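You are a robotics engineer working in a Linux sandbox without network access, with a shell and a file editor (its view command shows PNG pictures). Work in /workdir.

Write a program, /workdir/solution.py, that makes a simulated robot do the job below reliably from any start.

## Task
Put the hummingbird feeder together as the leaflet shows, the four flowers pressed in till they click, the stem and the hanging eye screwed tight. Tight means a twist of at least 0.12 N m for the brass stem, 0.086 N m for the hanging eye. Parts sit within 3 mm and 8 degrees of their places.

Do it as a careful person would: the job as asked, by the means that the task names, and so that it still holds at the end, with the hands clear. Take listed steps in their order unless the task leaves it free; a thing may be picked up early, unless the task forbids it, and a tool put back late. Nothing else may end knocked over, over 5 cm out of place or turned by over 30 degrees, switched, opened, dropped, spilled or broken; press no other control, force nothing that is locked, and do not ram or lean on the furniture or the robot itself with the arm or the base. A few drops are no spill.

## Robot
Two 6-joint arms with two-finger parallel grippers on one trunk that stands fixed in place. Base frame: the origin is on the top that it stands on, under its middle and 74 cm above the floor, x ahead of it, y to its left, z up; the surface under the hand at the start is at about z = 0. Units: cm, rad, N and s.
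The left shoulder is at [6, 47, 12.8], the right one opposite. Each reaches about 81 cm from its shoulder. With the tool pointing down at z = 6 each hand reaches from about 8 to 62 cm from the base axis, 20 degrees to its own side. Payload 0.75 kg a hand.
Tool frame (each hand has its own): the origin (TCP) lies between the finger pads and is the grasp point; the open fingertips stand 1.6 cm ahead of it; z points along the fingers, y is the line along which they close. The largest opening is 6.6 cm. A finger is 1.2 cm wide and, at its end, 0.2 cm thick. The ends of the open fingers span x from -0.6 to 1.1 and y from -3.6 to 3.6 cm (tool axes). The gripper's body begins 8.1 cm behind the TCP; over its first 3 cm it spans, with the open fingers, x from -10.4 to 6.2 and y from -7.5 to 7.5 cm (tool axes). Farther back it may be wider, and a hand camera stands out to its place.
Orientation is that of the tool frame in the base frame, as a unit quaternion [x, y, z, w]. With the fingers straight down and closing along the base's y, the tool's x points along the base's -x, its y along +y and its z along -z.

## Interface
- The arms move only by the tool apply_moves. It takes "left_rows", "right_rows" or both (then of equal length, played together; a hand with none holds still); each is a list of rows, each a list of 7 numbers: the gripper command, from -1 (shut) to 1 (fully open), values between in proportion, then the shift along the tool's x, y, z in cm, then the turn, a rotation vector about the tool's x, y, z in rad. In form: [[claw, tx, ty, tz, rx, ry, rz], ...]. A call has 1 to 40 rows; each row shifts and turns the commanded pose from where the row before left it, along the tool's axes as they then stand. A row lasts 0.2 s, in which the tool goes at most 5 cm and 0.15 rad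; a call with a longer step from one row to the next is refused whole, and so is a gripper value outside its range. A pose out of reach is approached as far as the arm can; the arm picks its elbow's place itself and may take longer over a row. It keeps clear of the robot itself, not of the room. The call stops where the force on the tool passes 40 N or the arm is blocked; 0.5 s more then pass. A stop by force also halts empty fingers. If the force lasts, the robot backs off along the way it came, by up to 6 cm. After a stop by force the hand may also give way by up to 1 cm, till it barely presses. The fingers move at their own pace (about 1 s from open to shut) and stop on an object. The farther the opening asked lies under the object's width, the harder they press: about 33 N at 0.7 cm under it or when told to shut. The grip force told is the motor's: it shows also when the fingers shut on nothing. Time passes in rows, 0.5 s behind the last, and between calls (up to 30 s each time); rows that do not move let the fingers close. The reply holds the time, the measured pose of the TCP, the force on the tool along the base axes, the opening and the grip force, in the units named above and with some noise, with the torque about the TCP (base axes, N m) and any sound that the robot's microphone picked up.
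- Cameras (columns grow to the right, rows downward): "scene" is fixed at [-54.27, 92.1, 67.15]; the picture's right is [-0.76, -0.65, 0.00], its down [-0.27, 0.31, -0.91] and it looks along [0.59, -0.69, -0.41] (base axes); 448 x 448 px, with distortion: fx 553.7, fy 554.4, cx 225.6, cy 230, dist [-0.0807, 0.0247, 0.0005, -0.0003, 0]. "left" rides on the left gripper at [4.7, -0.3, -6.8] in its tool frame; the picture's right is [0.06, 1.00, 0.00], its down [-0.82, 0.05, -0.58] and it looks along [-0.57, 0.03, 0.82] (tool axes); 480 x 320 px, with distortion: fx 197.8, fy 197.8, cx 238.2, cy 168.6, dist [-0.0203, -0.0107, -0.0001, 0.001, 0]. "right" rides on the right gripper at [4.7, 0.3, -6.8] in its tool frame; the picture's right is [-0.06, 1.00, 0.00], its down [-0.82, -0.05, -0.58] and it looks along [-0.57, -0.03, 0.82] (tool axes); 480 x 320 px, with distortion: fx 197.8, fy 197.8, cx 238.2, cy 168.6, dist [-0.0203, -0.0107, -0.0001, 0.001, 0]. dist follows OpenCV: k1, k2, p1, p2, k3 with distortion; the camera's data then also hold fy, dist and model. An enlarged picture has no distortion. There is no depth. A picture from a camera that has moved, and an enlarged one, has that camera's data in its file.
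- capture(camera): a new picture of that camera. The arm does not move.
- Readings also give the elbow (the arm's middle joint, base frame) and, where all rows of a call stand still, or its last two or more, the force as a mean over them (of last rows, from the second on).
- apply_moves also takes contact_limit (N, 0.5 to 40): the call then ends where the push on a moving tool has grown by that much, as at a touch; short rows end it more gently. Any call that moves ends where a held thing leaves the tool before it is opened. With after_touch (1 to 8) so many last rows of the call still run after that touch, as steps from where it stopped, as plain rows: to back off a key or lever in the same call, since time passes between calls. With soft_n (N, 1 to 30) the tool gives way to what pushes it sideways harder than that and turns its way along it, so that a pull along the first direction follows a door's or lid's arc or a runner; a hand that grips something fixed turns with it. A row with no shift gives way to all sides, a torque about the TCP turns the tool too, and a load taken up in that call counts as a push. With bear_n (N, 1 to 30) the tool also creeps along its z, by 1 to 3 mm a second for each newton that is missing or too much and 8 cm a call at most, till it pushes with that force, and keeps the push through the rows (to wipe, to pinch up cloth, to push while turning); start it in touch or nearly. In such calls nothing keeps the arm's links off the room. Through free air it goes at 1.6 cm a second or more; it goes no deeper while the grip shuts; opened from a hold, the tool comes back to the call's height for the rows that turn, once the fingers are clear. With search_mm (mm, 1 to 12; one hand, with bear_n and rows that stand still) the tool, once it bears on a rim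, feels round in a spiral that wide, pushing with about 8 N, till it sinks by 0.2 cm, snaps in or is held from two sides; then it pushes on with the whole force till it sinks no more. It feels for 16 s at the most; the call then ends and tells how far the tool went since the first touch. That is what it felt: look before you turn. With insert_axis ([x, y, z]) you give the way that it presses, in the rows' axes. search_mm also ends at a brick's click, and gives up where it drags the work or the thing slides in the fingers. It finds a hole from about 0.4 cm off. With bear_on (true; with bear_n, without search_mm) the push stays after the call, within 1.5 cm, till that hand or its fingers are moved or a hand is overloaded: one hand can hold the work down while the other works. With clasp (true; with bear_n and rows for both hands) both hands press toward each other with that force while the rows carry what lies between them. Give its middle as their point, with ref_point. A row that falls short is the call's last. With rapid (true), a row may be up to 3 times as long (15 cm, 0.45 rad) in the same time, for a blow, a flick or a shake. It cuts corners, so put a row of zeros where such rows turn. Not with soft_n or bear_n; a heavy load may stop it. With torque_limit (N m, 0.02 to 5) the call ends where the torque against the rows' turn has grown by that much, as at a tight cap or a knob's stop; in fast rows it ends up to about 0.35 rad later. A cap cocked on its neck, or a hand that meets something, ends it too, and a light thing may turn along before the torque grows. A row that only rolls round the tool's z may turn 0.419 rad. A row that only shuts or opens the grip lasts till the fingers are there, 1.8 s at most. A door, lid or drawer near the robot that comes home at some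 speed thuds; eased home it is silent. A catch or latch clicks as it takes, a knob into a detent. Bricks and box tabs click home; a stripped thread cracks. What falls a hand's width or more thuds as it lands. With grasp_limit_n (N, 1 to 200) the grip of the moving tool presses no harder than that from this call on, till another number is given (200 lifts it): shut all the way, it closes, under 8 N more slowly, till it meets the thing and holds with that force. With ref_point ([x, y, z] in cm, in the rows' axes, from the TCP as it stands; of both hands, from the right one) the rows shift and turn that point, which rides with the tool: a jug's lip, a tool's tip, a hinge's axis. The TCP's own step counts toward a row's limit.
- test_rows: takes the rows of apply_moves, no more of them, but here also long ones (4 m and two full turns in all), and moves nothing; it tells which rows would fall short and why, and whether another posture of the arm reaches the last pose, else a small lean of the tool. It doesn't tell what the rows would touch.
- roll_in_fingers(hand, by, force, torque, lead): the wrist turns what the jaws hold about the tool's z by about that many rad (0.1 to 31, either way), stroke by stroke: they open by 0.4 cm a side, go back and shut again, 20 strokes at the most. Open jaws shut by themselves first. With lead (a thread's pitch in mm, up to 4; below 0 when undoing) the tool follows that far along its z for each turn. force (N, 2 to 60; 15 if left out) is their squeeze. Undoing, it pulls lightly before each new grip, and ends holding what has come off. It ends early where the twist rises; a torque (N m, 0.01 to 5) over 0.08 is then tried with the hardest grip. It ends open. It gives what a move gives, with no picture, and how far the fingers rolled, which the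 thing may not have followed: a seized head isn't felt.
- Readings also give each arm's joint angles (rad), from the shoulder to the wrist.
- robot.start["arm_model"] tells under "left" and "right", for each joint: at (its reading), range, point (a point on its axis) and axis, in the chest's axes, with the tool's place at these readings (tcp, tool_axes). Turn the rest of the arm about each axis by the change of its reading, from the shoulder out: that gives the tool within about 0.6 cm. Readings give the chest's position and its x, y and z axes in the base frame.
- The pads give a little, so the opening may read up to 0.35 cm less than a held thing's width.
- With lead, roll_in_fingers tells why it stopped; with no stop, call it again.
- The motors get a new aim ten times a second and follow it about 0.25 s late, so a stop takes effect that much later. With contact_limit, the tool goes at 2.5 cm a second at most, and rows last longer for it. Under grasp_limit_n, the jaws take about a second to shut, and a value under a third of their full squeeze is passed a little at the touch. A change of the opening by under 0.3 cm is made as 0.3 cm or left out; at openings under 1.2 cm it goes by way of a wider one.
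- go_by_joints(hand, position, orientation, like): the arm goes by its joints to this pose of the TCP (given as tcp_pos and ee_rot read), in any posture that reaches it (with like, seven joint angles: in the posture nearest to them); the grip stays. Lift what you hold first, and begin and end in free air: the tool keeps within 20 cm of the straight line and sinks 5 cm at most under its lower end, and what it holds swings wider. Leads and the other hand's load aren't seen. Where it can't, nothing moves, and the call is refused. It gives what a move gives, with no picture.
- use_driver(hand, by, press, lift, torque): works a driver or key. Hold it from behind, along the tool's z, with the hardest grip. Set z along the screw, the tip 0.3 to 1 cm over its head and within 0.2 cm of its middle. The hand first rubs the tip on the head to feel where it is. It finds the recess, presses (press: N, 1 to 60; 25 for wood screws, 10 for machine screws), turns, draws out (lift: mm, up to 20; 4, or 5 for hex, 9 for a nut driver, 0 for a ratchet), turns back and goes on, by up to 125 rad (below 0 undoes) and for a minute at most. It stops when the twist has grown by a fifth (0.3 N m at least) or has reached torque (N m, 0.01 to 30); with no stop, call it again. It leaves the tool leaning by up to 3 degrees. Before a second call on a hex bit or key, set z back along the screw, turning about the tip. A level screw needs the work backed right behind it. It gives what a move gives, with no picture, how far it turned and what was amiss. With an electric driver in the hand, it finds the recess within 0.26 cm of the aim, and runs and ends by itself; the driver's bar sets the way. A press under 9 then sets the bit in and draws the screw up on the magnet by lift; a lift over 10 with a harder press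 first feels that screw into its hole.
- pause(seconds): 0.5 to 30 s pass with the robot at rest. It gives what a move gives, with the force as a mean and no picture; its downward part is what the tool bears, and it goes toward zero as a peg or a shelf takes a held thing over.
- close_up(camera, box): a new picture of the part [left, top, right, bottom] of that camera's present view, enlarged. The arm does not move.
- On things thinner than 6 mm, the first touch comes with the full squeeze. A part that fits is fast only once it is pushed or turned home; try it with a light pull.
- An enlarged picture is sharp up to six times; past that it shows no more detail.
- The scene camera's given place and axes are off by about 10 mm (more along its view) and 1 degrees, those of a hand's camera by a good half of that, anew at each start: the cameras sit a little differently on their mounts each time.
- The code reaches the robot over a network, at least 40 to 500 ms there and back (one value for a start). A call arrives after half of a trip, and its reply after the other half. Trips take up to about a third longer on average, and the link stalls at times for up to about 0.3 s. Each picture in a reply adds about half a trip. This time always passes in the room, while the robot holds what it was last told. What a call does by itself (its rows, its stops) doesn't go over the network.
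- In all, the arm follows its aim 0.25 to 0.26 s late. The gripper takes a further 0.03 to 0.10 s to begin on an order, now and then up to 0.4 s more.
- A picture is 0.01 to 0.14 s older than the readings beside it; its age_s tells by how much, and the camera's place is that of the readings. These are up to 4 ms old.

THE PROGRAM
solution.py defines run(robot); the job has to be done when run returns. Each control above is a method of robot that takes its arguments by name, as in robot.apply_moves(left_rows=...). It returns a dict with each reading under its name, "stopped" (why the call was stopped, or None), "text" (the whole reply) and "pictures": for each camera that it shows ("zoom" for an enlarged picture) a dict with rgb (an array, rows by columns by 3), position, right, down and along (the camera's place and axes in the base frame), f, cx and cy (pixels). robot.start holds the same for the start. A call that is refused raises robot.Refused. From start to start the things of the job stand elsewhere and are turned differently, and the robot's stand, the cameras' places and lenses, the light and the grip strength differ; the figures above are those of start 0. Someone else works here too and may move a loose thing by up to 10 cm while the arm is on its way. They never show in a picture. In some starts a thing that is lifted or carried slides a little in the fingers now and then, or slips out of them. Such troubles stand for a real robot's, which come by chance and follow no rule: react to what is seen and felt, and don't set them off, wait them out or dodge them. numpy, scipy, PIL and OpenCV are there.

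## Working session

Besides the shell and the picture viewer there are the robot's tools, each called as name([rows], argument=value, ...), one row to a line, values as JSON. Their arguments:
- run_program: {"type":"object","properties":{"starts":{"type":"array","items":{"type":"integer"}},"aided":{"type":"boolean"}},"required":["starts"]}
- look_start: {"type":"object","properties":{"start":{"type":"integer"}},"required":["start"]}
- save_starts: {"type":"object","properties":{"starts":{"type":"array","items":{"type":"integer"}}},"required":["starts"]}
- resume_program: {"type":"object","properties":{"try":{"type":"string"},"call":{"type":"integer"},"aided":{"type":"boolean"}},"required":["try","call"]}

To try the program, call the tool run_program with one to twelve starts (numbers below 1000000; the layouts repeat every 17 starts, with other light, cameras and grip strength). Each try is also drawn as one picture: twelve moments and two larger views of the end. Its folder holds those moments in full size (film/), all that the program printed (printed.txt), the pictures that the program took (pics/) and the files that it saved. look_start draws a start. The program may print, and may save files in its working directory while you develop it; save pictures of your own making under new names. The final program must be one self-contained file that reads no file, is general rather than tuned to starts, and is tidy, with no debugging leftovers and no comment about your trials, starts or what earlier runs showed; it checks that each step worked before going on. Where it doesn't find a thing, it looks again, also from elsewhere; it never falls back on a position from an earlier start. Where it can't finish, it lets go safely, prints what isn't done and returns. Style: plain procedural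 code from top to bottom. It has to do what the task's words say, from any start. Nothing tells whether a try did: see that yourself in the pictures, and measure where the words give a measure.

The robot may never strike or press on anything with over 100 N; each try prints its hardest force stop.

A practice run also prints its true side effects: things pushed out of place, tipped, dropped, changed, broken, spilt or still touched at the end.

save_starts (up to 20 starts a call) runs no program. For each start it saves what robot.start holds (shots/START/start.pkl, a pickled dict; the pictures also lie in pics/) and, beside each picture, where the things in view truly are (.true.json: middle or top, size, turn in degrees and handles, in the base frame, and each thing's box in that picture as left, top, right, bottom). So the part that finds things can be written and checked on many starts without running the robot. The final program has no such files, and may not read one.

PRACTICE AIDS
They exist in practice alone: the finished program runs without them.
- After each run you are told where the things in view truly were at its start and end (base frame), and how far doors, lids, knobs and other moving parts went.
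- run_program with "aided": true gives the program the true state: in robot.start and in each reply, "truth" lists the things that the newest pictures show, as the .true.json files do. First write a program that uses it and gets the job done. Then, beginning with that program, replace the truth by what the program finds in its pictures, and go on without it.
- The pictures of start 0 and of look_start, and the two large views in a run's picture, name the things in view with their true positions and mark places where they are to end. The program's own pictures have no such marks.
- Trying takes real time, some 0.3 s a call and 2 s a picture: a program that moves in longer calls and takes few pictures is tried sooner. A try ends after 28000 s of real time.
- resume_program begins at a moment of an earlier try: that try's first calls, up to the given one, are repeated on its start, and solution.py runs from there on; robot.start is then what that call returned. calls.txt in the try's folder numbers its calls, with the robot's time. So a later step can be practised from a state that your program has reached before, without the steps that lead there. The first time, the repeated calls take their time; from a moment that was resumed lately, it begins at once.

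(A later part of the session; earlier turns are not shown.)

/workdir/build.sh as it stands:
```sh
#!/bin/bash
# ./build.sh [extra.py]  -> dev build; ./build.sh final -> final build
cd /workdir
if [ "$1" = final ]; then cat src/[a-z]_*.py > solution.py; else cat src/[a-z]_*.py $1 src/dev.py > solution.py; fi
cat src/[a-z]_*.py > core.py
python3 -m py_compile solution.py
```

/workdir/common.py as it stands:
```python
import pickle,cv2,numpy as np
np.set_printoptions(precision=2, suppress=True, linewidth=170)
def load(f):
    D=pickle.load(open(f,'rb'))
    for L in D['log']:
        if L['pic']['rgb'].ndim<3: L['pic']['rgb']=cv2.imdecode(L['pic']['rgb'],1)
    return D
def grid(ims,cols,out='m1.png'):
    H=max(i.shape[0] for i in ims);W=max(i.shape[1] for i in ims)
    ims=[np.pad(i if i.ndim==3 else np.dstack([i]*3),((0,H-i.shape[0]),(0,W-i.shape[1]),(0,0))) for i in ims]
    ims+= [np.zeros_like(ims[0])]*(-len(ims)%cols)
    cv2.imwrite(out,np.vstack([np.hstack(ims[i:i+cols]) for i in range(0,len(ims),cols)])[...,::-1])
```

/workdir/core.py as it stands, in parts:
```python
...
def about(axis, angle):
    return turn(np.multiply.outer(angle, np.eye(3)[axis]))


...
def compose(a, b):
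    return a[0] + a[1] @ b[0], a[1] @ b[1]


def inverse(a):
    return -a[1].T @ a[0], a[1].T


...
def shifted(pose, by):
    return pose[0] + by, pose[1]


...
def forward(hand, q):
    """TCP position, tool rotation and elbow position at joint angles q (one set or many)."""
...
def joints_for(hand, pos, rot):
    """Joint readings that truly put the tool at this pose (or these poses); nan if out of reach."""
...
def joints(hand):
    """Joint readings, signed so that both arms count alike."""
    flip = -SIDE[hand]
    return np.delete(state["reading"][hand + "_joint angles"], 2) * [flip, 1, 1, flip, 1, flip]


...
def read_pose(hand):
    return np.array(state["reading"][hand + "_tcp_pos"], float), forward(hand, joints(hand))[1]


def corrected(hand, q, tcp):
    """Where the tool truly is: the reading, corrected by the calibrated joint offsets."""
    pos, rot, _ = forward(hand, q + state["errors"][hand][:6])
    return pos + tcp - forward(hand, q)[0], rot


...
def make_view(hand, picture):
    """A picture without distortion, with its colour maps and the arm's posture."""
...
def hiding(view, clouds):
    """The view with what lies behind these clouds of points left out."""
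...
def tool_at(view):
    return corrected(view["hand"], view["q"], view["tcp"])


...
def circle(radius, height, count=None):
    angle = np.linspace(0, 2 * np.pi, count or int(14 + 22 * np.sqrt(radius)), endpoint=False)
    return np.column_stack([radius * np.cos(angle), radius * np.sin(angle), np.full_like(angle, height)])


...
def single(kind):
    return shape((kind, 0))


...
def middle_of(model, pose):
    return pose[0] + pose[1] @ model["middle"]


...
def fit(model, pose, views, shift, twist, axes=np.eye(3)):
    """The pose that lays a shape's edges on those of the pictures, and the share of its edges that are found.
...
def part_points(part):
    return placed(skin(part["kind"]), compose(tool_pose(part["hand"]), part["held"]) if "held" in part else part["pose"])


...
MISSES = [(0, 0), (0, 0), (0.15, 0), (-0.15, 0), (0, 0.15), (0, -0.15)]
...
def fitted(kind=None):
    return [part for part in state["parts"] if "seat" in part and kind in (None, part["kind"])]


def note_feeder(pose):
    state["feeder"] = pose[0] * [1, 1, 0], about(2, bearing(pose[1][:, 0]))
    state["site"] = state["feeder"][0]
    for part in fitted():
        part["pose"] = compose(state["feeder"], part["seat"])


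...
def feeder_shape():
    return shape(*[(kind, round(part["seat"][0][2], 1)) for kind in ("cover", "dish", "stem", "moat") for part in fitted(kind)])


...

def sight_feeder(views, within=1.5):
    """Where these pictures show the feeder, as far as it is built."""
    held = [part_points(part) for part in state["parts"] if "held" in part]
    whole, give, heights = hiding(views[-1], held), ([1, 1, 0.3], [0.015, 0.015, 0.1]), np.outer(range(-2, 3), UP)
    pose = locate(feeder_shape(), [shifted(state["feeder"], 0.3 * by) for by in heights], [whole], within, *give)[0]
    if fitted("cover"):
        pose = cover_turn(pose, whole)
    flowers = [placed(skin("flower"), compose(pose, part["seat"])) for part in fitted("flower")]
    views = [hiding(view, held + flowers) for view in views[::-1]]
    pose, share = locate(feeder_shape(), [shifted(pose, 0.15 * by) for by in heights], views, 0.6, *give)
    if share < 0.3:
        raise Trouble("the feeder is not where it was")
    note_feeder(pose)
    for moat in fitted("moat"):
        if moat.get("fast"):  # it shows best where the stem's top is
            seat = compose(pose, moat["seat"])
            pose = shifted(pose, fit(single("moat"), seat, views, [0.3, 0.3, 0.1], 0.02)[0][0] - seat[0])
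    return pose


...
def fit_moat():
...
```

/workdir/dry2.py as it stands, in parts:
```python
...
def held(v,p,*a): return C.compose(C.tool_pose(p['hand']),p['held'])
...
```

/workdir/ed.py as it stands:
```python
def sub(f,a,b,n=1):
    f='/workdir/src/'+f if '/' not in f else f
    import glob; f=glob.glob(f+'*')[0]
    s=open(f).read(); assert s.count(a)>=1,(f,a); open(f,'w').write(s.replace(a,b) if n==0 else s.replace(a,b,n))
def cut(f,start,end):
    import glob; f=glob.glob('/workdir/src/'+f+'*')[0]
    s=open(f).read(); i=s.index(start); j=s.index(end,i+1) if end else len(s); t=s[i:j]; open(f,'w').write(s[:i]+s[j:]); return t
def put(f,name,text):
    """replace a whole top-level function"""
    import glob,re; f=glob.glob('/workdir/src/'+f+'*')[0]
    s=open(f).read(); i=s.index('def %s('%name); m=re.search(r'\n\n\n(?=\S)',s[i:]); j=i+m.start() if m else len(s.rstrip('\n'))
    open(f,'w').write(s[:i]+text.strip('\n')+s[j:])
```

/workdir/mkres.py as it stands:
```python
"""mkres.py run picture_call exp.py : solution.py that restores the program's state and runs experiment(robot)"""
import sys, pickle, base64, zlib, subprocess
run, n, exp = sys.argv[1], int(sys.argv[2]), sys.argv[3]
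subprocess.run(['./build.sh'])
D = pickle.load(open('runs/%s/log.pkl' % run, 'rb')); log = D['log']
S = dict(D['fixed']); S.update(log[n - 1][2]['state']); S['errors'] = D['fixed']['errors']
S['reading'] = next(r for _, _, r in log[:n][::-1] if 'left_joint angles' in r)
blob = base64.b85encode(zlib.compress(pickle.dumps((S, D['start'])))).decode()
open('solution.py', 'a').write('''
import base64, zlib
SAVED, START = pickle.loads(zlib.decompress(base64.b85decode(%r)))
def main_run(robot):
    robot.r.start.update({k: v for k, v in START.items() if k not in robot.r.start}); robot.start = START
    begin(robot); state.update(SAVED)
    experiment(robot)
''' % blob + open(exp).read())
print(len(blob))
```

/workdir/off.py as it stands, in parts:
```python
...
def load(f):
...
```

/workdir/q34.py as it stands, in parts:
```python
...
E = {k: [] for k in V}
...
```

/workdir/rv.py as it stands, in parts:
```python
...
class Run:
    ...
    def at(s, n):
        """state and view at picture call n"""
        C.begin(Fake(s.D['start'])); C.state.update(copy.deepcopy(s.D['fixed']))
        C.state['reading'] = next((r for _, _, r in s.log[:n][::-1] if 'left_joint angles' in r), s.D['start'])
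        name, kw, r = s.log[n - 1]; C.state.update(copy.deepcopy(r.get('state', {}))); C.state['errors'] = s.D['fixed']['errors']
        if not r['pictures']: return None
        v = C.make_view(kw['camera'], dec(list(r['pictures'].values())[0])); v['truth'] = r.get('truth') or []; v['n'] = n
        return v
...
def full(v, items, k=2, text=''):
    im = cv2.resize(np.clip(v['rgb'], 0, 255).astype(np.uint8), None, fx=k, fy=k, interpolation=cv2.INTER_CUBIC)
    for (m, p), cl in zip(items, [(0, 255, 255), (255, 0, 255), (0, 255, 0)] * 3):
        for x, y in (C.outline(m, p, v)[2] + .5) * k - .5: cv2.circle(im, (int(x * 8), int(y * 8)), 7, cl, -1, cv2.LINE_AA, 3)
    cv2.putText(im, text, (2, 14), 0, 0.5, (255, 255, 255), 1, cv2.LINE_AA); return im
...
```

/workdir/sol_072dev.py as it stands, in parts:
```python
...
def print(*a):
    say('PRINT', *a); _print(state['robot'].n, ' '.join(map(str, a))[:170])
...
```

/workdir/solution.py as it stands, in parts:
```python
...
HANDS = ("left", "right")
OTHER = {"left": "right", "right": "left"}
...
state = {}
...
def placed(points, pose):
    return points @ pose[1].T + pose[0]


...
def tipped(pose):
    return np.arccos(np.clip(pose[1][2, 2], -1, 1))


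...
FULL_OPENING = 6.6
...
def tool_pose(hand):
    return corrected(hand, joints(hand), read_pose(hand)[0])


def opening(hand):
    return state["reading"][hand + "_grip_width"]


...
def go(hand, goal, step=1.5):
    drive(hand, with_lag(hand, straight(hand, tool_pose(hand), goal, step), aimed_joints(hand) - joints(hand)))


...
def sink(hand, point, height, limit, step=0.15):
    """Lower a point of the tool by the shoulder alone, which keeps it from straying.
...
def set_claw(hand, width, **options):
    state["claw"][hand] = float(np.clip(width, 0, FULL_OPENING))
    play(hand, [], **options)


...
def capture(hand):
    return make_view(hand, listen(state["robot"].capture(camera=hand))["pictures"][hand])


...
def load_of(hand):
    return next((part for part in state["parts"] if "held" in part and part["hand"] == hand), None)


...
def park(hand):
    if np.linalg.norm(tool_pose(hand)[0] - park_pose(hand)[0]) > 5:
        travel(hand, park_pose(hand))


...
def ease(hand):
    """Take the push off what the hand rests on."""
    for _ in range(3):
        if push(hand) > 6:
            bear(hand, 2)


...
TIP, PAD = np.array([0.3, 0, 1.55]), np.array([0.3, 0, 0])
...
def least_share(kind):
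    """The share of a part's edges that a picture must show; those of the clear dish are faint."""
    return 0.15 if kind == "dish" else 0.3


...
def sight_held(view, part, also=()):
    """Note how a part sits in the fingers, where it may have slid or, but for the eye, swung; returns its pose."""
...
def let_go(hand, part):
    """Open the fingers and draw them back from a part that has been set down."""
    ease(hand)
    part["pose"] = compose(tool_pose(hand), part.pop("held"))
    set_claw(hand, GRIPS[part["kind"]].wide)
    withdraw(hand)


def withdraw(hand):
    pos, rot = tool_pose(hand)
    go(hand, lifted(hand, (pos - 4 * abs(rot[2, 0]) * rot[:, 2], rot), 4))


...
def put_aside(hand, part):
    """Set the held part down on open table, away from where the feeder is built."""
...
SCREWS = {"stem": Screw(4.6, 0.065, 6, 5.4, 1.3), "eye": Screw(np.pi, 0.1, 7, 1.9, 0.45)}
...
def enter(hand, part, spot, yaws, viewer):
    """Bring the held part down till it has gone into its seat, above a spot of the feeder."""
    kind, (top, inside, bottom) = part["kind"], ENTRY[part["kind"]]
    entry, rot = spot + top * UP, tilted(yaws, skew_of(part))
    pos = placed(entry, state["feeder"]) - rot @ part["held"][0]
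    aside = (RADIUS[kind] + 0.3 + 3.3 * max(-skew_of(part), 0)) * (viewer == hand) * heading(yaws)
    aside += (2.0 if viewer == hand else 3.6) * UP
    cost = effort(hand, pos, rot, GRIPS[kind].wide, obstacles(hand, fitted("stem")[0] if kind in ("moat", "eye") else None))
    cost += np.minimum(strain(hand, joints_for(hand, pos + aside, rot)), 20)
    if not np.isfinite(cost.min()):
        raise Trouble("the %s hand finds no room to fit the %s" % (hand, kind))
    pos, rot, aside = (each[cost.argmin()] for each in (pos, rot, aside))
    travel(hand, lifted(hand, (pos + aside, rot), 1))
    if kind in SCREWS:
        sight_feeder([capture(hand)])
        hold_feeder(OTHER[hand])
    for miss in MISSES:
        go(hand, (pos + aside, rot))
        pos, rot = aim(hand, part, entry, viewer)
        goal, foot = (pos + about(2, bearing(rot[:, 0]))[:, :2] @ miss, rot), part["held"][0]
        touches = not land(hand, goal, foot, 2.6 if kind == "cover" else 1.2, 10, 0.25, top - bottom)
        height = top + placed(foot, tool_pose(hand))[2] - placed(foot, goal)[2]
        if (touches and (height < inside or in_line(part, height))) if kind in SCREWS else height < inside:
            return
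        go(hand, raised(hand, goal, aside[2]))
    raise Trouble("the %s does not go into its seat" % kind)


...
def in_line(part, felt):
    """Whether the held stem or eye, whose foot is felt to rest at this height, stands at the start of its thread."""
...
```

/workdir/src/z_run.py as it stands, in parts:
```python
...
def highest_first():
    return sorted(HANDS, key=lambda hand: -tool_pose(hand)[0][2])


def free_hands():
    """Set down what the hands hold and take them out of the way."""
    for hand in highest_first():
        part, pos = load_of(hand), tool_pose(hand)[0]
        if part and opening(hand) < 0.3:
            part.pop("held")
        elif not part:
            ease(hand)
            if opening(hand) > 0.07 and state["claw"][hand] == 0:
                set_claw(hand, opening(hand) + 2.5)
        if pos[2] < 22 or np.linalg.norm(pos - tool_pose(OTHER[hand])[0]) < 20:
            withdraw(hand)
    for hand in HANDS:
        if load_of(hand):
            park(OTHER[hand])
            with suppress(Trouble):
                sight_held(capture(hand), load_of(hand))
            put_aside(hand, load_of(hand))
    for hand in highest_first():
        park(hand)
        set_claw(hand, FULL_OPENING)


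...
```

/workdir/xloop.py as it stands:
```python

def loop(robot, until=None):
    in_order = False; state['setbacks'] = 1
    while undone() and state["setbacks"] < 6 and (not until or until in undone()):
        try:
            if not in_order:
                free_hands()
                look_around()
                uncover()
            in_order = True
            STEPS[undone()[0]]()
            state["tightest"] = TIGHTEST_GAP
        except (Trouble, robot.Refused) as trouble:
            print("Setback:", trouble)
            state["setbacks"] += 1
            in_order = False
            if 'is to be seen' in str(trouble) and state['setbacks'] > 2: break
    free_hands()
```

```bash
cd /workdir && export OMP_NUM_THREADS=1 OPENBLAS_NUM_THREADS=1 && python3 - <<'E'
from ed import *
sub('i', '''    """The share of a part's edges that a picture must show; those of the clear dish are faint."""
    return 0.15 if kind == "dish" else 0.3
''', '''    """The share of a part's edges that a picture must show; those of the clear dish are faint, the moat's are bold."""
    return {"dish": 0.15, "moat": 0.45}.get(kind, 0.3)
''')
sub('j', '''        height = top + placed(foot, tool_pose(hand))[2] - placed(foot, goal)[2]
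        if (touches and (height < inside or in_line(part, height))) if kind in SCREWS else height < inside:
            return
''', '''        swung = kind == "moat" and tipped(sight_held(capture(hand), part)) > 0.15  # it gives way in its light grip
        height = top + placed(part["held"][0], tool_pose(hand))[2] - placed(foot, goal)[2]
        if (touches and (height < inside or in_line(part, height))) if kind in SCREWS else height < inside and not swung:
            return
''')
put('z', 'free_hands', '''def still_held(part):
    """Whether the fingers still have a part, by its width or else by sight; they may have shut on something else."""
    for check in (check_grip, lambda held: sight_held(capture(held["hand"]), held)):
        with suppress(Trouble):
            check(part)
            return opening(part["hand"]) > 0.3
    return False


def unload(hand, part):
    """Put the held part aside; failing that, lower it where it is till it rests, and let go."""
    park(OTHER[hand])
    with suppress(Trouble):
        sight_held(capture(hand), part)
    try:
        put_aside(hand, part)
    except Trouble:
        if "held" in part:
            sink(hand, TIP, 0.5, 9, 0.5)
            let_go(hand, part)


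def free_hands():
    """Set down what the hands hold and take them out of the way."""
    for hand in highest_first():
        if load_of(hand) and not still_held(load_of(hand)):
            load_of(hand).pop("held")
        if not load_of(hand):
            ease(hand)
            if opening(hand) > 0.07 and state["claw"][hand] == 0:
                set_claw(hand, opening(hand) + 2.5)
        pos = tool_pose(hand)[0]
        if pos[2] < 22 or np.linalg.norm(pos - tool_pose(OTHER[hand])[0]) < 20:
            withdraw(hand)
    for hand in filter(load_of, HANDS):
        unload(hand, load_of(hand))
    for hand in highest_first():
        park(hand)
        set_claw(hand, FULL_OPENING)
''')
E
./build.sh; sed -n '/^def still_held/,/^def still_seated/p' src/z_run.py | head -5; grep -c "def free_hands" solution.py
```

```text
def still_held(part):
    """Whether the fingers still have a part, by its width or else by sight; they may have shut on something else."""
    for check in (check_grip, lambda held: sight_held(capture(held["hand"]), held)):
        with suppress(Trouble):
            check(part)
1
```

run_program(starts=[78], aided=true)

```text
start 78: the program ran to its end; ended at 1848 s after 1294 calls; force stops 0; side effects: none; picture: runs/074_start78/film.png
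truly, at the start (base frame, cm): nectar dish middle [28.5, 10.6, 3.0], turned 154.0 degrees; feeder cover middle [31.3, 41.4, 1.4], turned -100.0 degrees; ant moat middle [43.1, 6.4, 1.0], turned 172.0 degrees; feeder flower middle [26.2, -4.5, 1.1], turned -30.0 degrees; feeder flower middle [13.8, -19.8, 1.1], turned -19.0 degrees; feeder flower middle [44.3, -10.6, 1.1], turned -151.0 degrees; feeder flower middle [35.3, -3.6, 1.1], turned -101.0 degrees; brass stem middle [31.1, -15.7, 7.3], turned 95.0 degrees; hanging eye middle [15.2, -0.8, 0.7], turned 180.0 degrees; small drying block middle [28.7, -20.0, 1.3], turned -85.0 degrees; feeder leaflet middle [60.4, 3.8, 13.3], turned -96.0 degrees
truly, at the end (base frame, cm): nectar dish middle [20.6, 0.0, 3.0], turned -100.0 degrees; feeder cover middle [20.5, -0.1, 3.4], turned -86.0 degrees; ant moat middle [20.6, -0.1, 14.3], turned 158.0 degrees; feeder flower middle [25.2, 0.3, 3.4], turned -167.0 degrees; feeder flower middle [20.9, -4.8, 3.4], turned 8.0 degrees; feeder flower middle [20.2, 4.6, 3.4], turned -31.0 degrees; feeder flower middle [15.9, -0.4, 3.4], turned -165.0 degrees; brass stem middle [20.6, 0.0, 10.5], turned -129.0 degrees; hanging eye middle [20.6, 0.0, 17.5], turned 131.0 degrees; small drying block middle [28.7, -19.9, 1.3], turned -85.0 degrees
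1294 The feeder is put together.
1294 calls 1294 real 3791 cpu 176 clock 1848.1
```

```bash
cd /workdir && uptime && grep -A12 "enter moat" runs/074_start78/trace.txt | cut -c1-160; n=$(grep -A4 "enter moat" runs/074_start78/trace.txt | grep aim: | awk '{print $1}'); python3 rv.py 074_start78 $n
```

```text
 13:45:54 up 1 day,  8:14,  0 users,  load average: 0.00, 0.00, 0.00
 836  1284   enter moat
 841  1293    sight_held: 0.82 moat [16.5   1.7  19.53] t1 | true t0 err [0.2  0.2  0.03]  held [0.23 0.04 2.01] ax [ 0.15 -0.01]
 841  1293    sight_feeder: 0.64 cover [19.57  0.18  3.38] t1 | true t0 err [ 0.27  0.18 -0.02] lean [-0.    0.01]
 841  1293    aim: move [ 3.34  0.31 -2.4 ] true [ 3.35  0.2  -2.3 ]
 856  1310    sink: True gap -0.06 L tip [19.54  0.23 15.39] push -1.5 w 5.22
 857  1310    sight_held: 0.79 moat [19.51  0.22 15.9 ] t2 | true t1 err [ 0.21  0.22 -0.  ]  held [0.18 0.03 2.03] ax [ 0.17 -0.01]
 865  1319   sink: False gap 0.62 L tip [19.54  0.15 13.41] push 10.3 w 5.06
 870  1322   sight_feeder: 0.68 cover [19.54 -0.01  3.5 ] t0 | true t0 err [ 0.24  0.09 -0.  ] lean [-0.  0.]
 870  1322   sight_standing: 0.85 moat [19.52  0.04 14.33] t0 | true t0 err [0.22 0.24 0.03]
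 870  1322  fit_screw =====
 870  1322   take eye
 877  1344    identify: right 1.56 eye [  4.55 -19.52   2.02] t0 | true t0 err [ 0.15  0.08 -0.18]  grip {'cost': 0.3, 'yaw': 2.26, 'tilt': 0.0, 'opening': 4.0,
 880  1350    sight_standing: 0.73 eye [  4.56 -19.55   2.15] t1 | true t0 err [ 0.16  0.05 -0.05]
```

View /workdir/m1.png

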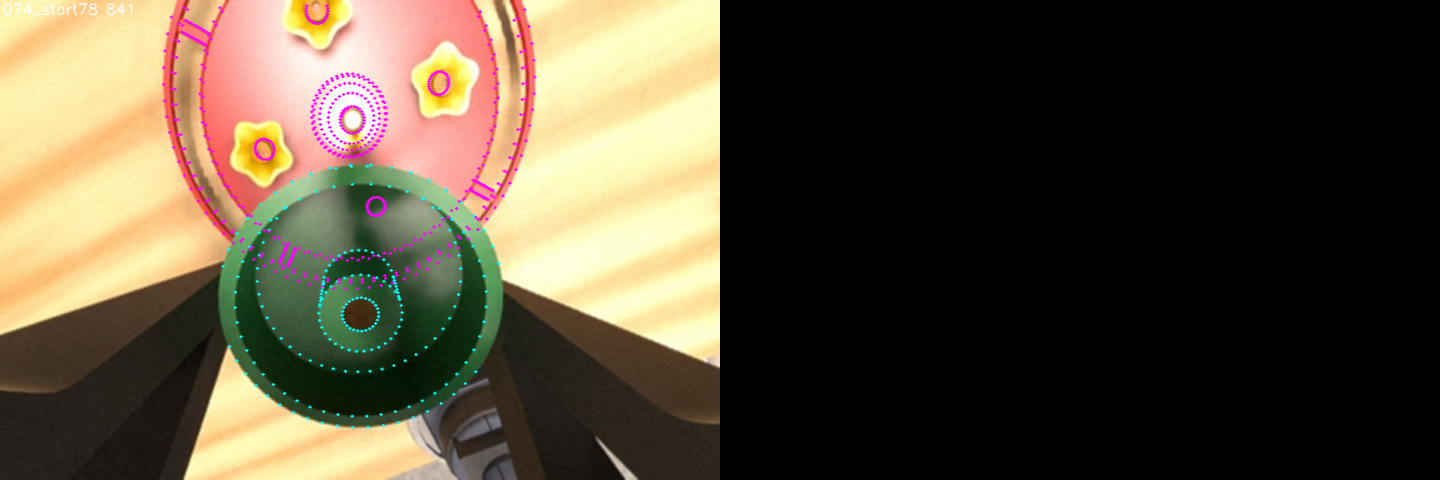

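```bash
cd /workdir && export OMP_NUM_THREADS=1 OPENBLAS_NUM_THREADS=1 && cat > q37.py <<'E'
from rv import *
import json
from PIL import Image
R = Run('074_start78'); v0 = R.at(841); base = copy.deepcopy({k: x for k, x in C.state.items() if k != 'robot'})
mount = C.compose(C.inverse((v0['tcp'], C.forward('left', v0['q'])[1])), v0['read'])
def view(f):
    p = json.load(open(f + '.json')); p['rgb'] = np.array(Image.open(f + '.png').convert('RGB'))
    v = C.make_view('left', p); tool = C.compose(v['read'], C.inverse(mount))
    v['q'] = C.joints_for('left', *tool) + C.state['errors']['left'][:6]; v['tcp'] = tool[0]; return v
views = [view('runs/072_start78/pics/' + f) for f in ('911_zoom', '910_left')]
C.tool_pose = lambda h: C.tool_at(views[0])
part = [p for p in C.state['parts'] if 'held' in p][0]
seen = C.sight_held(views[0], part); print('moat', seen[0], np.degrees(C.tipped(seen)), part['held'][0])
base = copy.deepcopy({k: x for k, x in C.state.items() if k != 'robot'})
rng = np.random.default_rng(0); ims = []
for i in range(14):
    C.state.update(copy.deepcopy(base))
    C.note_feeder((np.array([19.5, -1.85, 0]) + rng.normal(0, 0.35, 3), C.about(2, np.radians(-112) + rng.normal(0, 0.2))))
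    f = C.sight_feeder(views); top = C.placed(16.2 * C.UP, f)
    print(f[0], f[1][:2, 2], 'top', top, 'rel', top - seen[0])
    if i < 2: ims.append(full(views[0], [(C.single('moat'), seen), (C.feeder_shape(), f)], 1.5))
grid(ims, 2)
E
python3 q37.py
```

```text
moat [16.48 -0.4  18.77] 0.7181810777659602 [0.24 0.04 2.24]
[19.65 -1.99 -0.01] [ 0. -0.] top [19.71 -2.07 16.19] rel [ 3.23 -1.67 -2.58]
[19.64 -1.99  0.04] [0.   0.01] top [19.66 -1.87 16.24] rel [ 3.18 -1.46 -2.53]
[19.65 -2.01 -0.03] [-0.    0.01] top [19.57 -1.92 16.17] rel [ 3.09 -1.52 -2.6 ]
[19.62 -1.99  0.04] [0.01 0.  ] top [19.75 -1.91 16.24] rel [ 3.26 -1.51 -2.53]
[19.62 -1.99  0.03] [0.01 0.01] top [19.75 -1.89 16.23] rel [ 3.26 -1.49 -2.54]
[19.66 -2.01 -0.02] [-0.01  0.01] top [19.57 -1.92 16.18] rel [ 3.09 -1.52 -2.59]
[19.63 -1.98  0.02] [ 0.01 -0.01] top [19.71 -2.06 16.22] rel [ 3.22 -1.66 -2.55]
[19.64 -2.01 -0.02] [0.   0.01] top [19.66 -1.87 16.18] rel [ 3.17 -1.46 -2.59]
[19.64 -1.99  0.  ] [ 0. -0.] top [19.7  -2.06 16.2 ] rel [ 3.22 -1.66 -2.57]
[19.64 -1.99  0.04] [0.   0.01] top [19.66 -1.87 16.23] rel [ 3.18 -1.46 -2.54]
[19.63 -1.99  0.02] [0.01 0.01] top [19.75 -1.88 16.22] rel [ 3.26 -1.48 -2.55]
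[19.64 -2.    0.01] [-0.  0.] top [19.57 -1.93 16.21] rel [ 3.09 -1.53 -2.56]
[19.66 -2.01 -0.  ] [0.   0.01] top [19.66 -1.87 16.19] rel [ 3.17 -1.46 -2.57]
[19.63 -1.99  0.04] [0.   0.01] top [19.66 -1.87 16.24] rel [ 3.18 -1.46 -2.53]
```

View /workdir/m1.png

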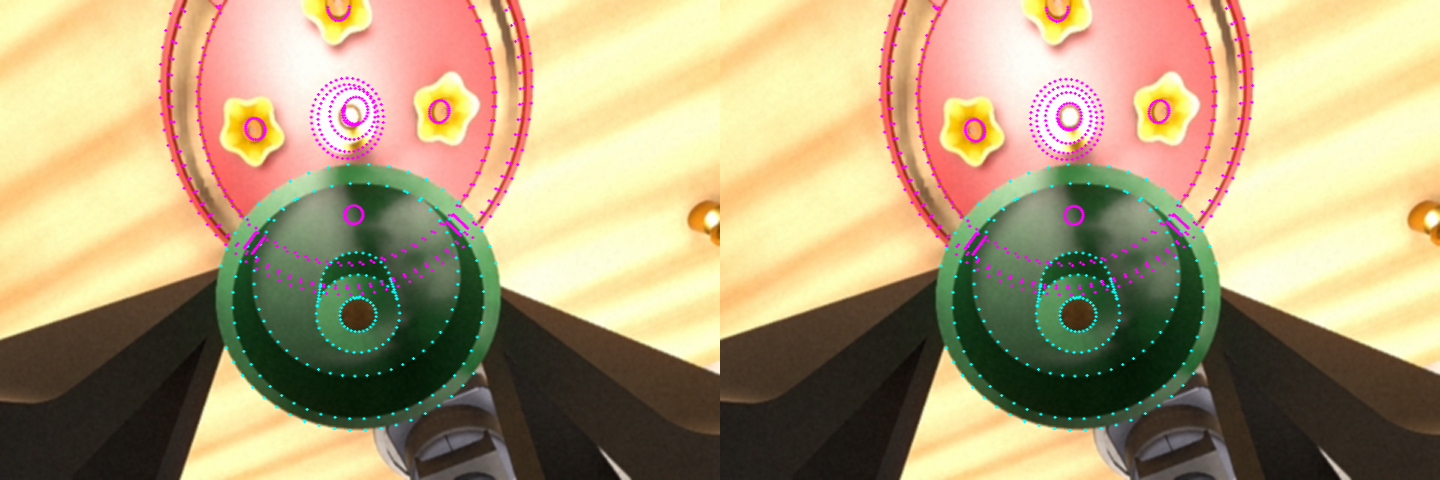

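```bash
cd /workdir && export OMP_NUM_THREADS=1 OPENBLAS_NUM_THREADS=1 && cat > q38.py <<'E'
exec(open('q37.py').read().split("rng =")[0])
def top_fit(pose, views, low, r):
    seat = C.compose(pose, C.fitted('stem')[0]['seat']); m = C.single('stem')
    m = dict(m, edges=m['edges'][m['edges'][:, 2] > low])
    fits = [C.fit(m, C.shifted(seat, by), views, [0.1, 0.1, 0.05], 0.002) for by in [np.zeros(3), *C.circle(r, 0, 6)]]
    return C.shifted(pose, max(fits, key=lambda e: e[1])[0][0] - seat[0])
VAR = {'plain': lambda p, v: p, '8.4': lambda p, v: top_fit(p, v, 8.4, 0.13), '8.6': lambda p, v: top_fit(p, v, 8.6, 0.13), '8.4 wide': lambda p, v: top_fit(p, v, 8.4, 0.2)}
rng = np.random.default_rng(0); E = {k: [] for k in VAR}
def hid(views): return [C.hiding(v, [C.part_points(p) for p in C.state['parts'] if 'held' in p]) for v in views]
if sys.argv[1] == 'a':
    for i in range(20):
        C.state.update(copy.deepcopy(base))
        C.note_feeder((np.array([19.5, -1.85, 0]) + rng.normal(0, 0.35, 3), C.about(2, np.radians(-112) + rng.normal(0, 0.2))))
        f = C.sight_feeder(views)
        for k, fn in VAR.items(): E[k].append((np.hypot(*(C.placed(16.2 * C.UP, fn(f, hid(views))) - [19.66, -1.87, 0])[:2]), i))
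else:
    C.tool_pose = lambda hand: C.corrected(hand, C.joints(hand), C.read_pose(hand)[0])
    for a in pickle.load(open('moat_aims.pkl', 'rb')):
        for rep in range(2):
            C.state.clear(); C.state.update(copy.deepcopy(a['state'])); v = a['v']; v['rgb'] = np.float32(v['rgb'])
            T = a['T']; ref = (T['stem'] or T['cover']); top = np.append(ref[0]['centre'][:2], 16.2)
            C.note_feeder(C.shifted(C.state['feeder'], rng.normal(0, 0.2, 3)))
            seen = a['ev']['sight_held']; f = C.sight_feeder([v])
            merr = C.middle_of(C.single('moat'), seen) - T['moat'][0]['centre']
            for k, fn in VAR.items(): E[k].append((np.hypot(*(C.placed(16.2 * C.UP, fn(f, hid([v]))) - top - merr)[:2]), a['name']))
for k, e in E.items(): e.sort(); print(k, 'mean %.3f' % np.mean([x[0] for x in e]), ['%.2f %s' % x for x in e[-5:]])
E
(python3 q38.py a > o1.txt 2>&1 & python3 q38.py b > o2.txt 2>&1; wait); cat o1.txt o2.txt
```

```text
moat [16.48 -0.4  18.77] 0.7181810777659602 [0.24 0.04 2.24]
plain mean 0.100 ['0.19 19', '0.19 8', '0.20 15', '0.20 6', '0.20 0']
8.4 mean 0.090 ['0.13 1', '0.13 13', '0.14 14', '0.14 5', '0.14 2']
8.6 mean 0.031 ['0.10 18', '0.10 8', '0.10 0', '0.11 19', '0.11 6']
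8.4 wide mean 0.070 ['0.14 17', '0.14 9', '0.14 1', '0.16 5', '0.17 14']
moat [16.48 -0.4  18.77] 0.7181810777659602 [0.24 0.04 2.24]
plain mean 0.071 ['0.14 069_start73', '0.15 055_start43', '0.15 069_start71', '0.16 055_start32', '0.18 056_start39']
8.4 mean 0.063 ['0.13 055_start32', '0.13 055_start36', '0.13 055_start36', '0.14 069_start73', '0.16 069_start73']
8.6 mean 0.084 ['0.20 055_start41', '0.20 069_start64', '0.23 069_start71', '0.24 062_start46', '0.24 062_start46']
8.4 wide mean 0.063 ['0.12 055_start34', '0.13 062_start46', '0.13 069_start65', '0.13 062_start46', '0.15 069_start73']
```

```bash
cd /workdir && export OMP_NUM_THREADS=1 OPENBLAS_NUM_THREADS=1 && python3 - <<'E'
from ed import *
sub('j', '''    for moat in fitted("moat"):
        if moat.get("fast"):  # it shows best where the stem's top is
            seat = compose(pose, moat["seat"])
            pose = shifted(pose, fit(single("moat"), seat, views, [0.3, 0.3, 0.1], 0.02)[0][0] - seat[0])
    return pose
''', '''    tops = [part for part in fitted("stem") + fitted("moat") if part.get("fast")]
    return sight_top(tops[-1], pose, views) if tops else pose
''')
sub('j', '''def sight_feeder(''', '''def sight_top(part, pose, views):
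    """The feeder's pose, shifted to where the pictures show its top: the moat, or the stem from its shoulder up."""
    model, seat = single(part["kind"]), compose(pose, part["seat"])
    if part["kind"] == "moat":
        fits = [fit(model, seat, views, [0.3, 0.3, 0.1], 0.02)]
    else:
        model = dict(model, edges=model["edges"][model["edges"][:, 2] > 8.4])
        fits = [fit(model, shifted(seat, by), views, [0.1, 0.1, 0.05], 0.002) for by in (0, *circle(0.13, 0, 6))]
    return shifted(pose, max(fits, key=lambda each: each[1])[0][0] - seat[0])


def sight_feeder(''')
E
./build.sh && grep -n "take: .*5\.[0-9]" runs/074_start78/trace.txt | cut -c1-120 && (cat xloop.py; cat <<'E'

def experiment(robot):
    global fetch
    part = [p for p in state['parts'] if 'held' in p][0]; hand = part['hand']
    sight_held(capture(hand), part)
    old = fetch; fetch = lambda kind: (hand, part)
    MISSES[0] = (-0.4, 0)
    try: fit_moat()
    except Trouble as t: print('Setback:', t)
    fetch = old; MISSES[0] = (0, 0)
    loop(robot, 'moat'); capture('left')
E
) > xmiss.py && python3 mkres.py 074_start78 836 xmiss.py
```

```text
18: 108   235   take: R tip [15.67 -2.06  1.92] push -6.8 w 1.81 False skew 1.13 foot [1.06 0.   1.09]
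27: 148   308   take: L tip [29.09 10.21  5.53] push -2.2 w 1.68 True skew -0.06 foot [ 0.27 -0.02  3.98]
69: 317   543   take: R tip [35.71 -3.2   4.16] push -1.6 w 2.69 True skew -0.00 foot [ 0.09 -0.03  2.81]
103: 448   715   take: R tip [ 44.79 -10.09   3.92] push -5.1 w 2.62 True skew -0.31 foot [-0.02  0.01  2.78]
120: 516   818   take: R tip [ 31.59 -15.41   9.72] push -1.5 w 1.30 True skew 0.03 foot [ 0.48 -0.06  6.88]
182: 836  1284   take: L tip [43.7   6.27  3.82] push 1.1 w 5.22 True skew -0.15 foot [0.22 0.05 1.97]
20875
```

resume_program(try="074_start78", call=836, aided=true)

```text
start 78: the program ran to its end; ended at 1348 s after 44 calls; force stops 0; side effects: none; picture: runs/075_start78/film.png
truly, at the start (base frame, cm): nectar dish middle [28.5, 10.6, 3.0], turned 154.0 degrees; feeder cover middle [31.3, 41.4, 1.4], turned -100.0 degrees; ant moat middle [43.1, 6.4, 1.0], turned 172.0 degrees; feeder flower middle [26.2, -4.5, 1.1], turned -30.0 degrees; feeder flower middle [13.8, -19.8, 1.1], turned -19.0 degrees; feeder flower middle [44.3, -10.6, 1.1], turned -151.0 degrees; feeder flower middle [35.3, -3.6, 1.1], turned -101.0 degrees; brass stem middle [31.1, -15.7, 7.3], turned 95.0 degrees; hanging eye middle [15.2, -0.8, 0.7], turned 180.0 degrees; small drying block middle [28.7, -20.0, 1.3], turned -85.0 degrees; feeder leaflet middle [60.4, 3.8, 13.3], turned -96.0 degrees
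truly, at the end (base frame, cm): nectar dish middle [19.4, 0.1, 3.0], turned -113.0 degrees; feeder cover middle [19.3, 0.0, 3.5], turned -98.0 degrees; ant moat middle [19.3, 0.0, 14.3], turned 74.0 degrees; feeder flower middle [24.0, -0.6, 3.4], turned -180.0 degrees; feeder flower middle [18.7, -4.6, 3.4], turned -5.0 degrees; feeder flower middle [20.0, 4.7, 3.4], turned -43.0 degrees; feeder flower middle [14.7, 0.7, 3.4], turned -177.0 degrees; brass stem middle [19.4, 0.1, 10.5], turned -127.0 degrees; hanging eye middle [4.4, -19.6, 2.2], turned 120.0 degrees; small drying block middle [28.7, -19.9, 1.3], turned -85.0 degrees
44 calls 44 real 78 cpu 7 clock 1348.2
```

```bash
cd /workdir && cut -c1-160 runs/075_start78/trace.txt | head -20; sed -i 's/MISSES\[0\] = (-0.4, 0)/MISSES[0] = (-0.7, 0)/' xmiss.py && python3 mkres.py 074_start78 836 xmiss.py
```

```text
   1  1284  sight_held: 0.71 moat [43.66  6.27  4.39] t4 | true t4 err [ 0.26  0.27 -0.01]  held [0.23 0.03 1.97] ax [0.15 0.  ]
   1  1284  fit_moat =====
   1  1284   enter moat
   6  1301    sight_held: 0.81 moat [21.37  2.74 20.32] t2 | true t1 err [0.27 0.24 0.02]  held [ 0.19 -0.03  2.  ] ax [0.17 0.01]
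   6  1301    sight_feeder: 0.67 cover [19.61  0.24  3.58] t0 | true t0 err [0.31 0.24 0.18] lean [0.   0.01]
   6  1301    aim: move [ 2.97 -0.28 -2.99] true [ 3.07 -0.3  -3.  ]
  20  1318    sink: True gap -0.05 L tip [19.68  0.48 15.59] push 1.0 w 5.18
  21  1318    sight_held: 0.57 moat [19.67  0.6  16.12] t4 | true t10 err [ 0.27  0.4  -0.08]  held [0.2  0.08 2.01] ax [ 0.09 -0.01]
  32  1330   sink: False gap 0.55 L tip [19.6   0.36 13.31] push 12.1 w 5.01
  39  1335   sight_feeder: 0.67 cover [19.69  0.42  3.49] t0 | true t0 err [ 0.39  0.42 -0.01] lean [0. 0.]
  39  1335   sight_standing: 0.85 moat [19.63  0.28 14.33] t0 | true t0 err [0.33 0.28 0.03]
  39  1335  free_hands =====
20875
```

resume_program(try="074_start78", call=836, aided=true)

```text
start 78: the program ran to its end; ended at 1587 s after 178 calls; force stops 0; side effects: none; picture: runs/076_start78/film.png
truly, at the start (base frame, cm): nectar dish middle [28.5, 10.6, 3.0], turned 154.0 degrees; feeder cover middle [31.3, 41.4, 1.4], turned -100.0 degrees; ant moat middle [43.1, 6.4, 1.0], turned 172.0 degrees; feeder flower middle [26.2, -4.5, 1.1], turned -30.0 degrees; feeder flower middle [13.8, -19.8, 1.1], turned -19.0 degrees; feeder flower middle [44.3, -10.6, 1.1], turned -151.0 degrees; feeder flower middle [35.3, -3.6, 1.1], turned -101.0 degrees; brass stem middle [31.1, -15.7, 7.3], turned 95.0 degrees; hanging eye middle [15.2, -0.8, 0.7], turned 180.0 degrees; small drying block middle [28.7, -20.0, 1.3], turned -85.0 degrees; feeder leaflet middle [60.4, 3.8, 13.3], turned -96.0 degrees
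truly, at the end (base frame, cm): nectar dish middle [19.3, -0.3, 3.0], turned -113.0 degrees; feeder cover middle [19.3, -0.4, 3.5], turned -98.0 degrees; ant moat middle [19.3, -0.4, 14.3], turned 44.0 degrees; feeder flower middle [24.0, -1.1, 3.4], turned 180.0 degrees; feeder flower middle [18.6, -5.0, 3.4], turned -5.0 degrees; feeder flower middle [20.0, 4.3, 3.4], turned -43.0 degrees; feeder flower middle [14.7, 0.3, 3.4], turned -177.0 degrees; brass stem middle [19.3, -0.3, 10.5], turned -127.0 degrees; hanging eye middle [4.4, -19.6, 2.2], turned 120.0 degrees; small drying block middle [28.7, -19.9, 1.3], turned -85.0 degrees
22 Setback: the moat is not to be seen in the fingers
178 calls 178 real 385 cpu 26 clock 1587.2
```

```bash
cd /workdir && cut -c1-150 runs/076_start78/trace.txt | head -50
```

```text
   1  1284  sight_held: 0.71 moat [43.66  6.28  4.37] t4 | true t4 err [ 0.26  0.28 -0.03]  held [0.23 0.01 1.99] ax [0.14 0.  ]
   1  1284  fit_moat =====
   1  1284   enter moat
   6  1301    sight_held: 0.80 moat [21.24  2.58 20.21] t1 | true t1 err [0.34 0.28 0.01]  held [ 0.25 -0.02  1.97] ax [0.14 0.  ]
   6  1301    sight_feeder: 0.66 cover [19.62  0.24  3.57] t0 | true t0 err [0.32 0.24 0.17] lean [0.   0.01]
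   6  1301    aim: move [ 2.75 -0.25 -2.89] true [ 2.79 -0.24 -2.9 ]
  21  1319    sink: True gap -0.36 L tip [19.95  0.85 15.24] push 1.3 w 4.99
  22  1319  PRINT Setback: the moat is not to be seen in the fingers
  22  1319  free_hands =====
  24  1321   put_down moat
  37  1345    sink: False gap 0.88 L tip [29.83 20.74  0.15] push 12.3 w 4.90
  40  1348   put_down: moat [29.81 20.74  1.  ] t0 | true t0 err [ 0.41 -0.26  0.  ]
  44  1356  look_around =====
  96  1477   sight_feeder: 0.77 cover [19.53 -0.1   3.22] t0 | true t0 err [ 0.23  0.2  -0.28] lean [ 0. -0.]
  96  1477  look_around: cover0[20  0] dish0[20  0] stem0[20  0] flower0[20  5] flower0[15  1] flower0[19 -5] flower0[24 -1] moat179[30 21] eye1[  5 -
  96  1477  uncover =====
  96  1477  fit_moat =====
  96  1477   take moat
 101  1495    identify: left 1.61 moat [29.71 21.22  0.9 ] t1 | true t0 err [ 0.31  0.22 -0.1 ]  grip {'cost': 15.4, 'yaw': 5.5, 'tilt': -0.66, 'openi
 107  1505    identify: left 1.58 moat [29.69 21.18  1.  ] t0 | true t0 err [0.29 0.18 0.  ]  grip {'cost': -0.78, 'yaw': 5.24, 'tilt': 0.0, 'opening'
 110  1507    sight_standing: 0.85 moat [29.68 21.18  1.01] t0 | true t0 err [0.28 0.18 0.01]
 118  1516    sink: True gap 0.02 L tip [29.67 21.27  0.73] push 1.9 w 6.59
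 122  1519    sight_held: 0.81 moat [30.19 20.7   3.96] t4 | true t4 err [0.29 0.2  0.06]  held [ 0.24 -0.01  2.26] ax [-0.01  0.  ]
 122  1519   take: L tip [30.18 20.75  3.67] push -8.7 w 5.14 True skew 0.01 foot [ 0.24 -0.01  2.26]
 122  1519   enter moat
 126  1528    sight_held: 0.81 moat [22.01  1.39 19.69] t1 | true t1 err [ 0.31  0.19 -0.01]  held [ 0.25 -0.05  2.29] ax [-0.  0.]
 126  1528    sight_feeder: 0.75 cover [19.62 -0.11  3.45] t0 | true t0 err [ 0.32  0.19 -0.05] lean [0.   0.01]
 126  1528    aim: move [ 2.77  0.05 -2.49] true [ 2.83  0.1  -2.4 ]
 152  1557    sink: True gap -0.14 L tip [19.58 -0.1  15.64] push -2.9 w 5.14
 153  1557    sight_held: 0.73 moat [19.65 -0.12 15.9 ] t1 | true t1 err [ 0.35  0.28 -0.  ]  held [ 0.26 -0.05  2.29] ax [-0.    0.01]
 168  1572   sink: False gap 0.99 L tip [19.58 -0.15 14.03] push 9.5 w 5.14
 173  1576   sight_feeder: 0.68 cover [19.56 -0.19  3.49] t0 | true t0 err [ 0.26  0.21 -0.01] lean [0. 0.]
 173  1576   sight_standing: 0.85 moat [19.67 -0.11 14.32] t0 | true t0 err [0.37 0.29 0.02]
 173  1576  free_hands =====
```

```bash
cd /workdir && cat mkres.py | head -30; (cat xloop.py; cat <<'E'

def experiment(robot):
    state['aim'] = {each: read_pose(each) for each in HANDS}
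    note_feeder((np.array([19.6, -1.9, 0]), about(2, np.radians(-112)) @ about(2, np.radians(98)) @ state['feeder'][1]))
    loop(robot, 'moat'); capture('left')
E
) > xlost.py && python3 mkres.py 074_start78 836 xlost.py
```

```text
"""mkres.py run picture_call exp.py : solution.py that restores the program's state and runs experiment(robot)"""
import sys, pickle, base64, zlib, subprocess
run, n, exp = sys.argv[1], int(sys.argv[2]), sys.argv[3]
subprocess.run(['./build.sh'])
D = pickle.load(open('runs/%s/log.pkl' % run, 'rb')); log = D['log']
S = dict(D['fixed']); S.update(log[n - 1][2]['state']); S['errors'] = D['fixed']['errors']
S['reading'] = next(r for _, _, r in log[:n][::-1] if 'left_joint angles' in r)
blob = base64.b85encode(zlib.compress(pickle.dumps((S, D['start'])))).decode()
open('solution.py', 'a').write('''
import base64, zlib
SAVED, START = pickle.loads(zlib.decompress(base64.b85decode(%r)))
def main_run(robot):
    robot.r.start.update({k: v for k, v in START.items() if k not in robot.r.start}); robot.start = START
    begin(robot); state.update(SAVED)
    experiment(robot)
''' % blob + open(exp).read())
print(len(blob))
20875
```

resume_program(try="072_start78", call=892, aided=true)

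```text
start 78: the program ran to its end; ended at 1655 s after 193 calls; force stops 0; side effects: none; picture: runs/077_start78/film.png
truly, at the start (base frame, cm): nectar dish middle [28.5, 10.6, 3.0], turned 154.0 degrees; feeder cover middle [31.3, 41.4, 1.4], turned -100.0 degrees; ant moat middle [43.1, 6.4, 1.0], turned 172.0 degrees; feeder flower middle [26.2, -4.5, 1.1], turned -30.0 degrees; feeder flower middle [13.8, -19.8, 1.1], turned -19.0 degrees; feeder flower middle [44.3, -10.6, 1.1], turned -151.0 degrees; feeder flower middle [35.3, -3.6, 1.1], turned -101.0 degrees; brass stem middle [31.1, -15.7, 7.3], turned 95.0 degrees; hanging eye middle [15.2, -0.8, 0.7], turned 180.0 degrees; small drying block middle [28.7, -20.0, 1.3], turned -85.0 degrees; feeder leaflet middle [60.4, 3.8, 13.3], turned -96.0 degrees
truly, at the end (base frame, cm): nectar dish middle [22.0, 13.0, 3.0], turned -23.0 degrees; feeder cover middle [22.0, 13.0, 3.5], turned 3.0 degrees; ant moat middle [28.5, -10.8, 2.6], turned -22.0 degrees; feeder flower middle [21.8, 17.7, 3.4], turned 59.0 degrees; feeder flower middle [26.7, 13.3, 3.4], turned 102.0 degrees; feeder flower middle [17.3, 12.7, 3.4], turned 73.0 degrees; feeder flower middle [22.3, 8.3, 3.4], turned -60.0 degrees; brass stem middle [22.0, 13.0, 10.5], turned -9.0 degrees; hanging eye middle [4.6, -19.8, 2.2], turned 119.0 degrees; small drying block middle [28.7, -19.9, 1.3], turned -85.0 degrees
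193 Setback: the fingers came down on something beside the moat
193 Setback: the left arm finds no way
193 Setback: the left arm finds no way
193 Setback: the left arm finds no way
193 Setback: the left arm finds no way
193 run:2209 > main_run:2223 > experiment:2246 > loop:2241 > free_hands:2066 > park:1211 > travel:1197 Trouble('the left arm finds no way')
193 calls 193 real 252 cpu 21 clock 1655.2
```

```bash
cd /workdir && cp sol_072final.py solution.py; cut -c1-190 runs/077_start78/trace.txt | head -50
```

```text
   0  1284  free_hands =====
   2  1347   put_down moat
  11  1360    stopped: stopped in row 14 (left hand): the held thing left the tool; the commanded pose is now the
  11  1360    heard: thud
  61  1413   sink: False gap 4.24 L tip [22.83 11.28  4.74] push 7.8 w 0.00
  68  1426  look_around =====
 120  1546   sight_feeder: 0.77 cover [22.24 13.05  3.54] t1 | true t0 err [0.24 0.05 0.04] lean [-0.01  0.01]
 120  1546  look_around: cover0[22 13] dish0[22 13] stem0[22 13] flower0[22 18] flower0[18 13] flower0[23  8] flower0[27 13] moat179[ 29 -11] eye2[  5 -20]
 120  1546  uncover =====
 120  1546  fit_moat =====
 120  1546   take moat
 126  1572    identify: left 1.37 moat [ 28.71 -10.6    2.6 ] t180 | true t180 err [0.21 0.2  0.  ]  grip {'cost': 17.11, 'yaw': 2.36, 'tilt': -0.66, 'opening': 6.6, 'ready': 0.0, 'putting t
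 129  1575    sight_standing: 0.80 moat [ 28.7  -10.59   2.61] t179 | true t180 err [0.2  0.21 0.01]
 193  1655    sink: False gap 42.78 L tip [-33.67  -5.33  44.99] push -2.3 w 6.58
 193  1655  PRINT Setback: the fingers came down on something beside the moat
 193  1655  free_hands =====
 193  1655  PRINT Setback: the left arm finds no way
 193  1655  free_hands =====
 193  1655  PRINT Setback: the left arm finds no way
 193  1655  free_hands =====
 193  1655  PRINT Setback: the left arm finds no way
 193  1655  free_hands =====
 193  1655  PRINT Setback: the left arm finds no way
 193  1655  free_hands =====
 193  1655  PRINT run:2209 > main_run:2223 > experiment:2246 > loop:2241 > free_hands:2066 > park:1211 > travel:1197 Trouble('the left arm finds no way')
```

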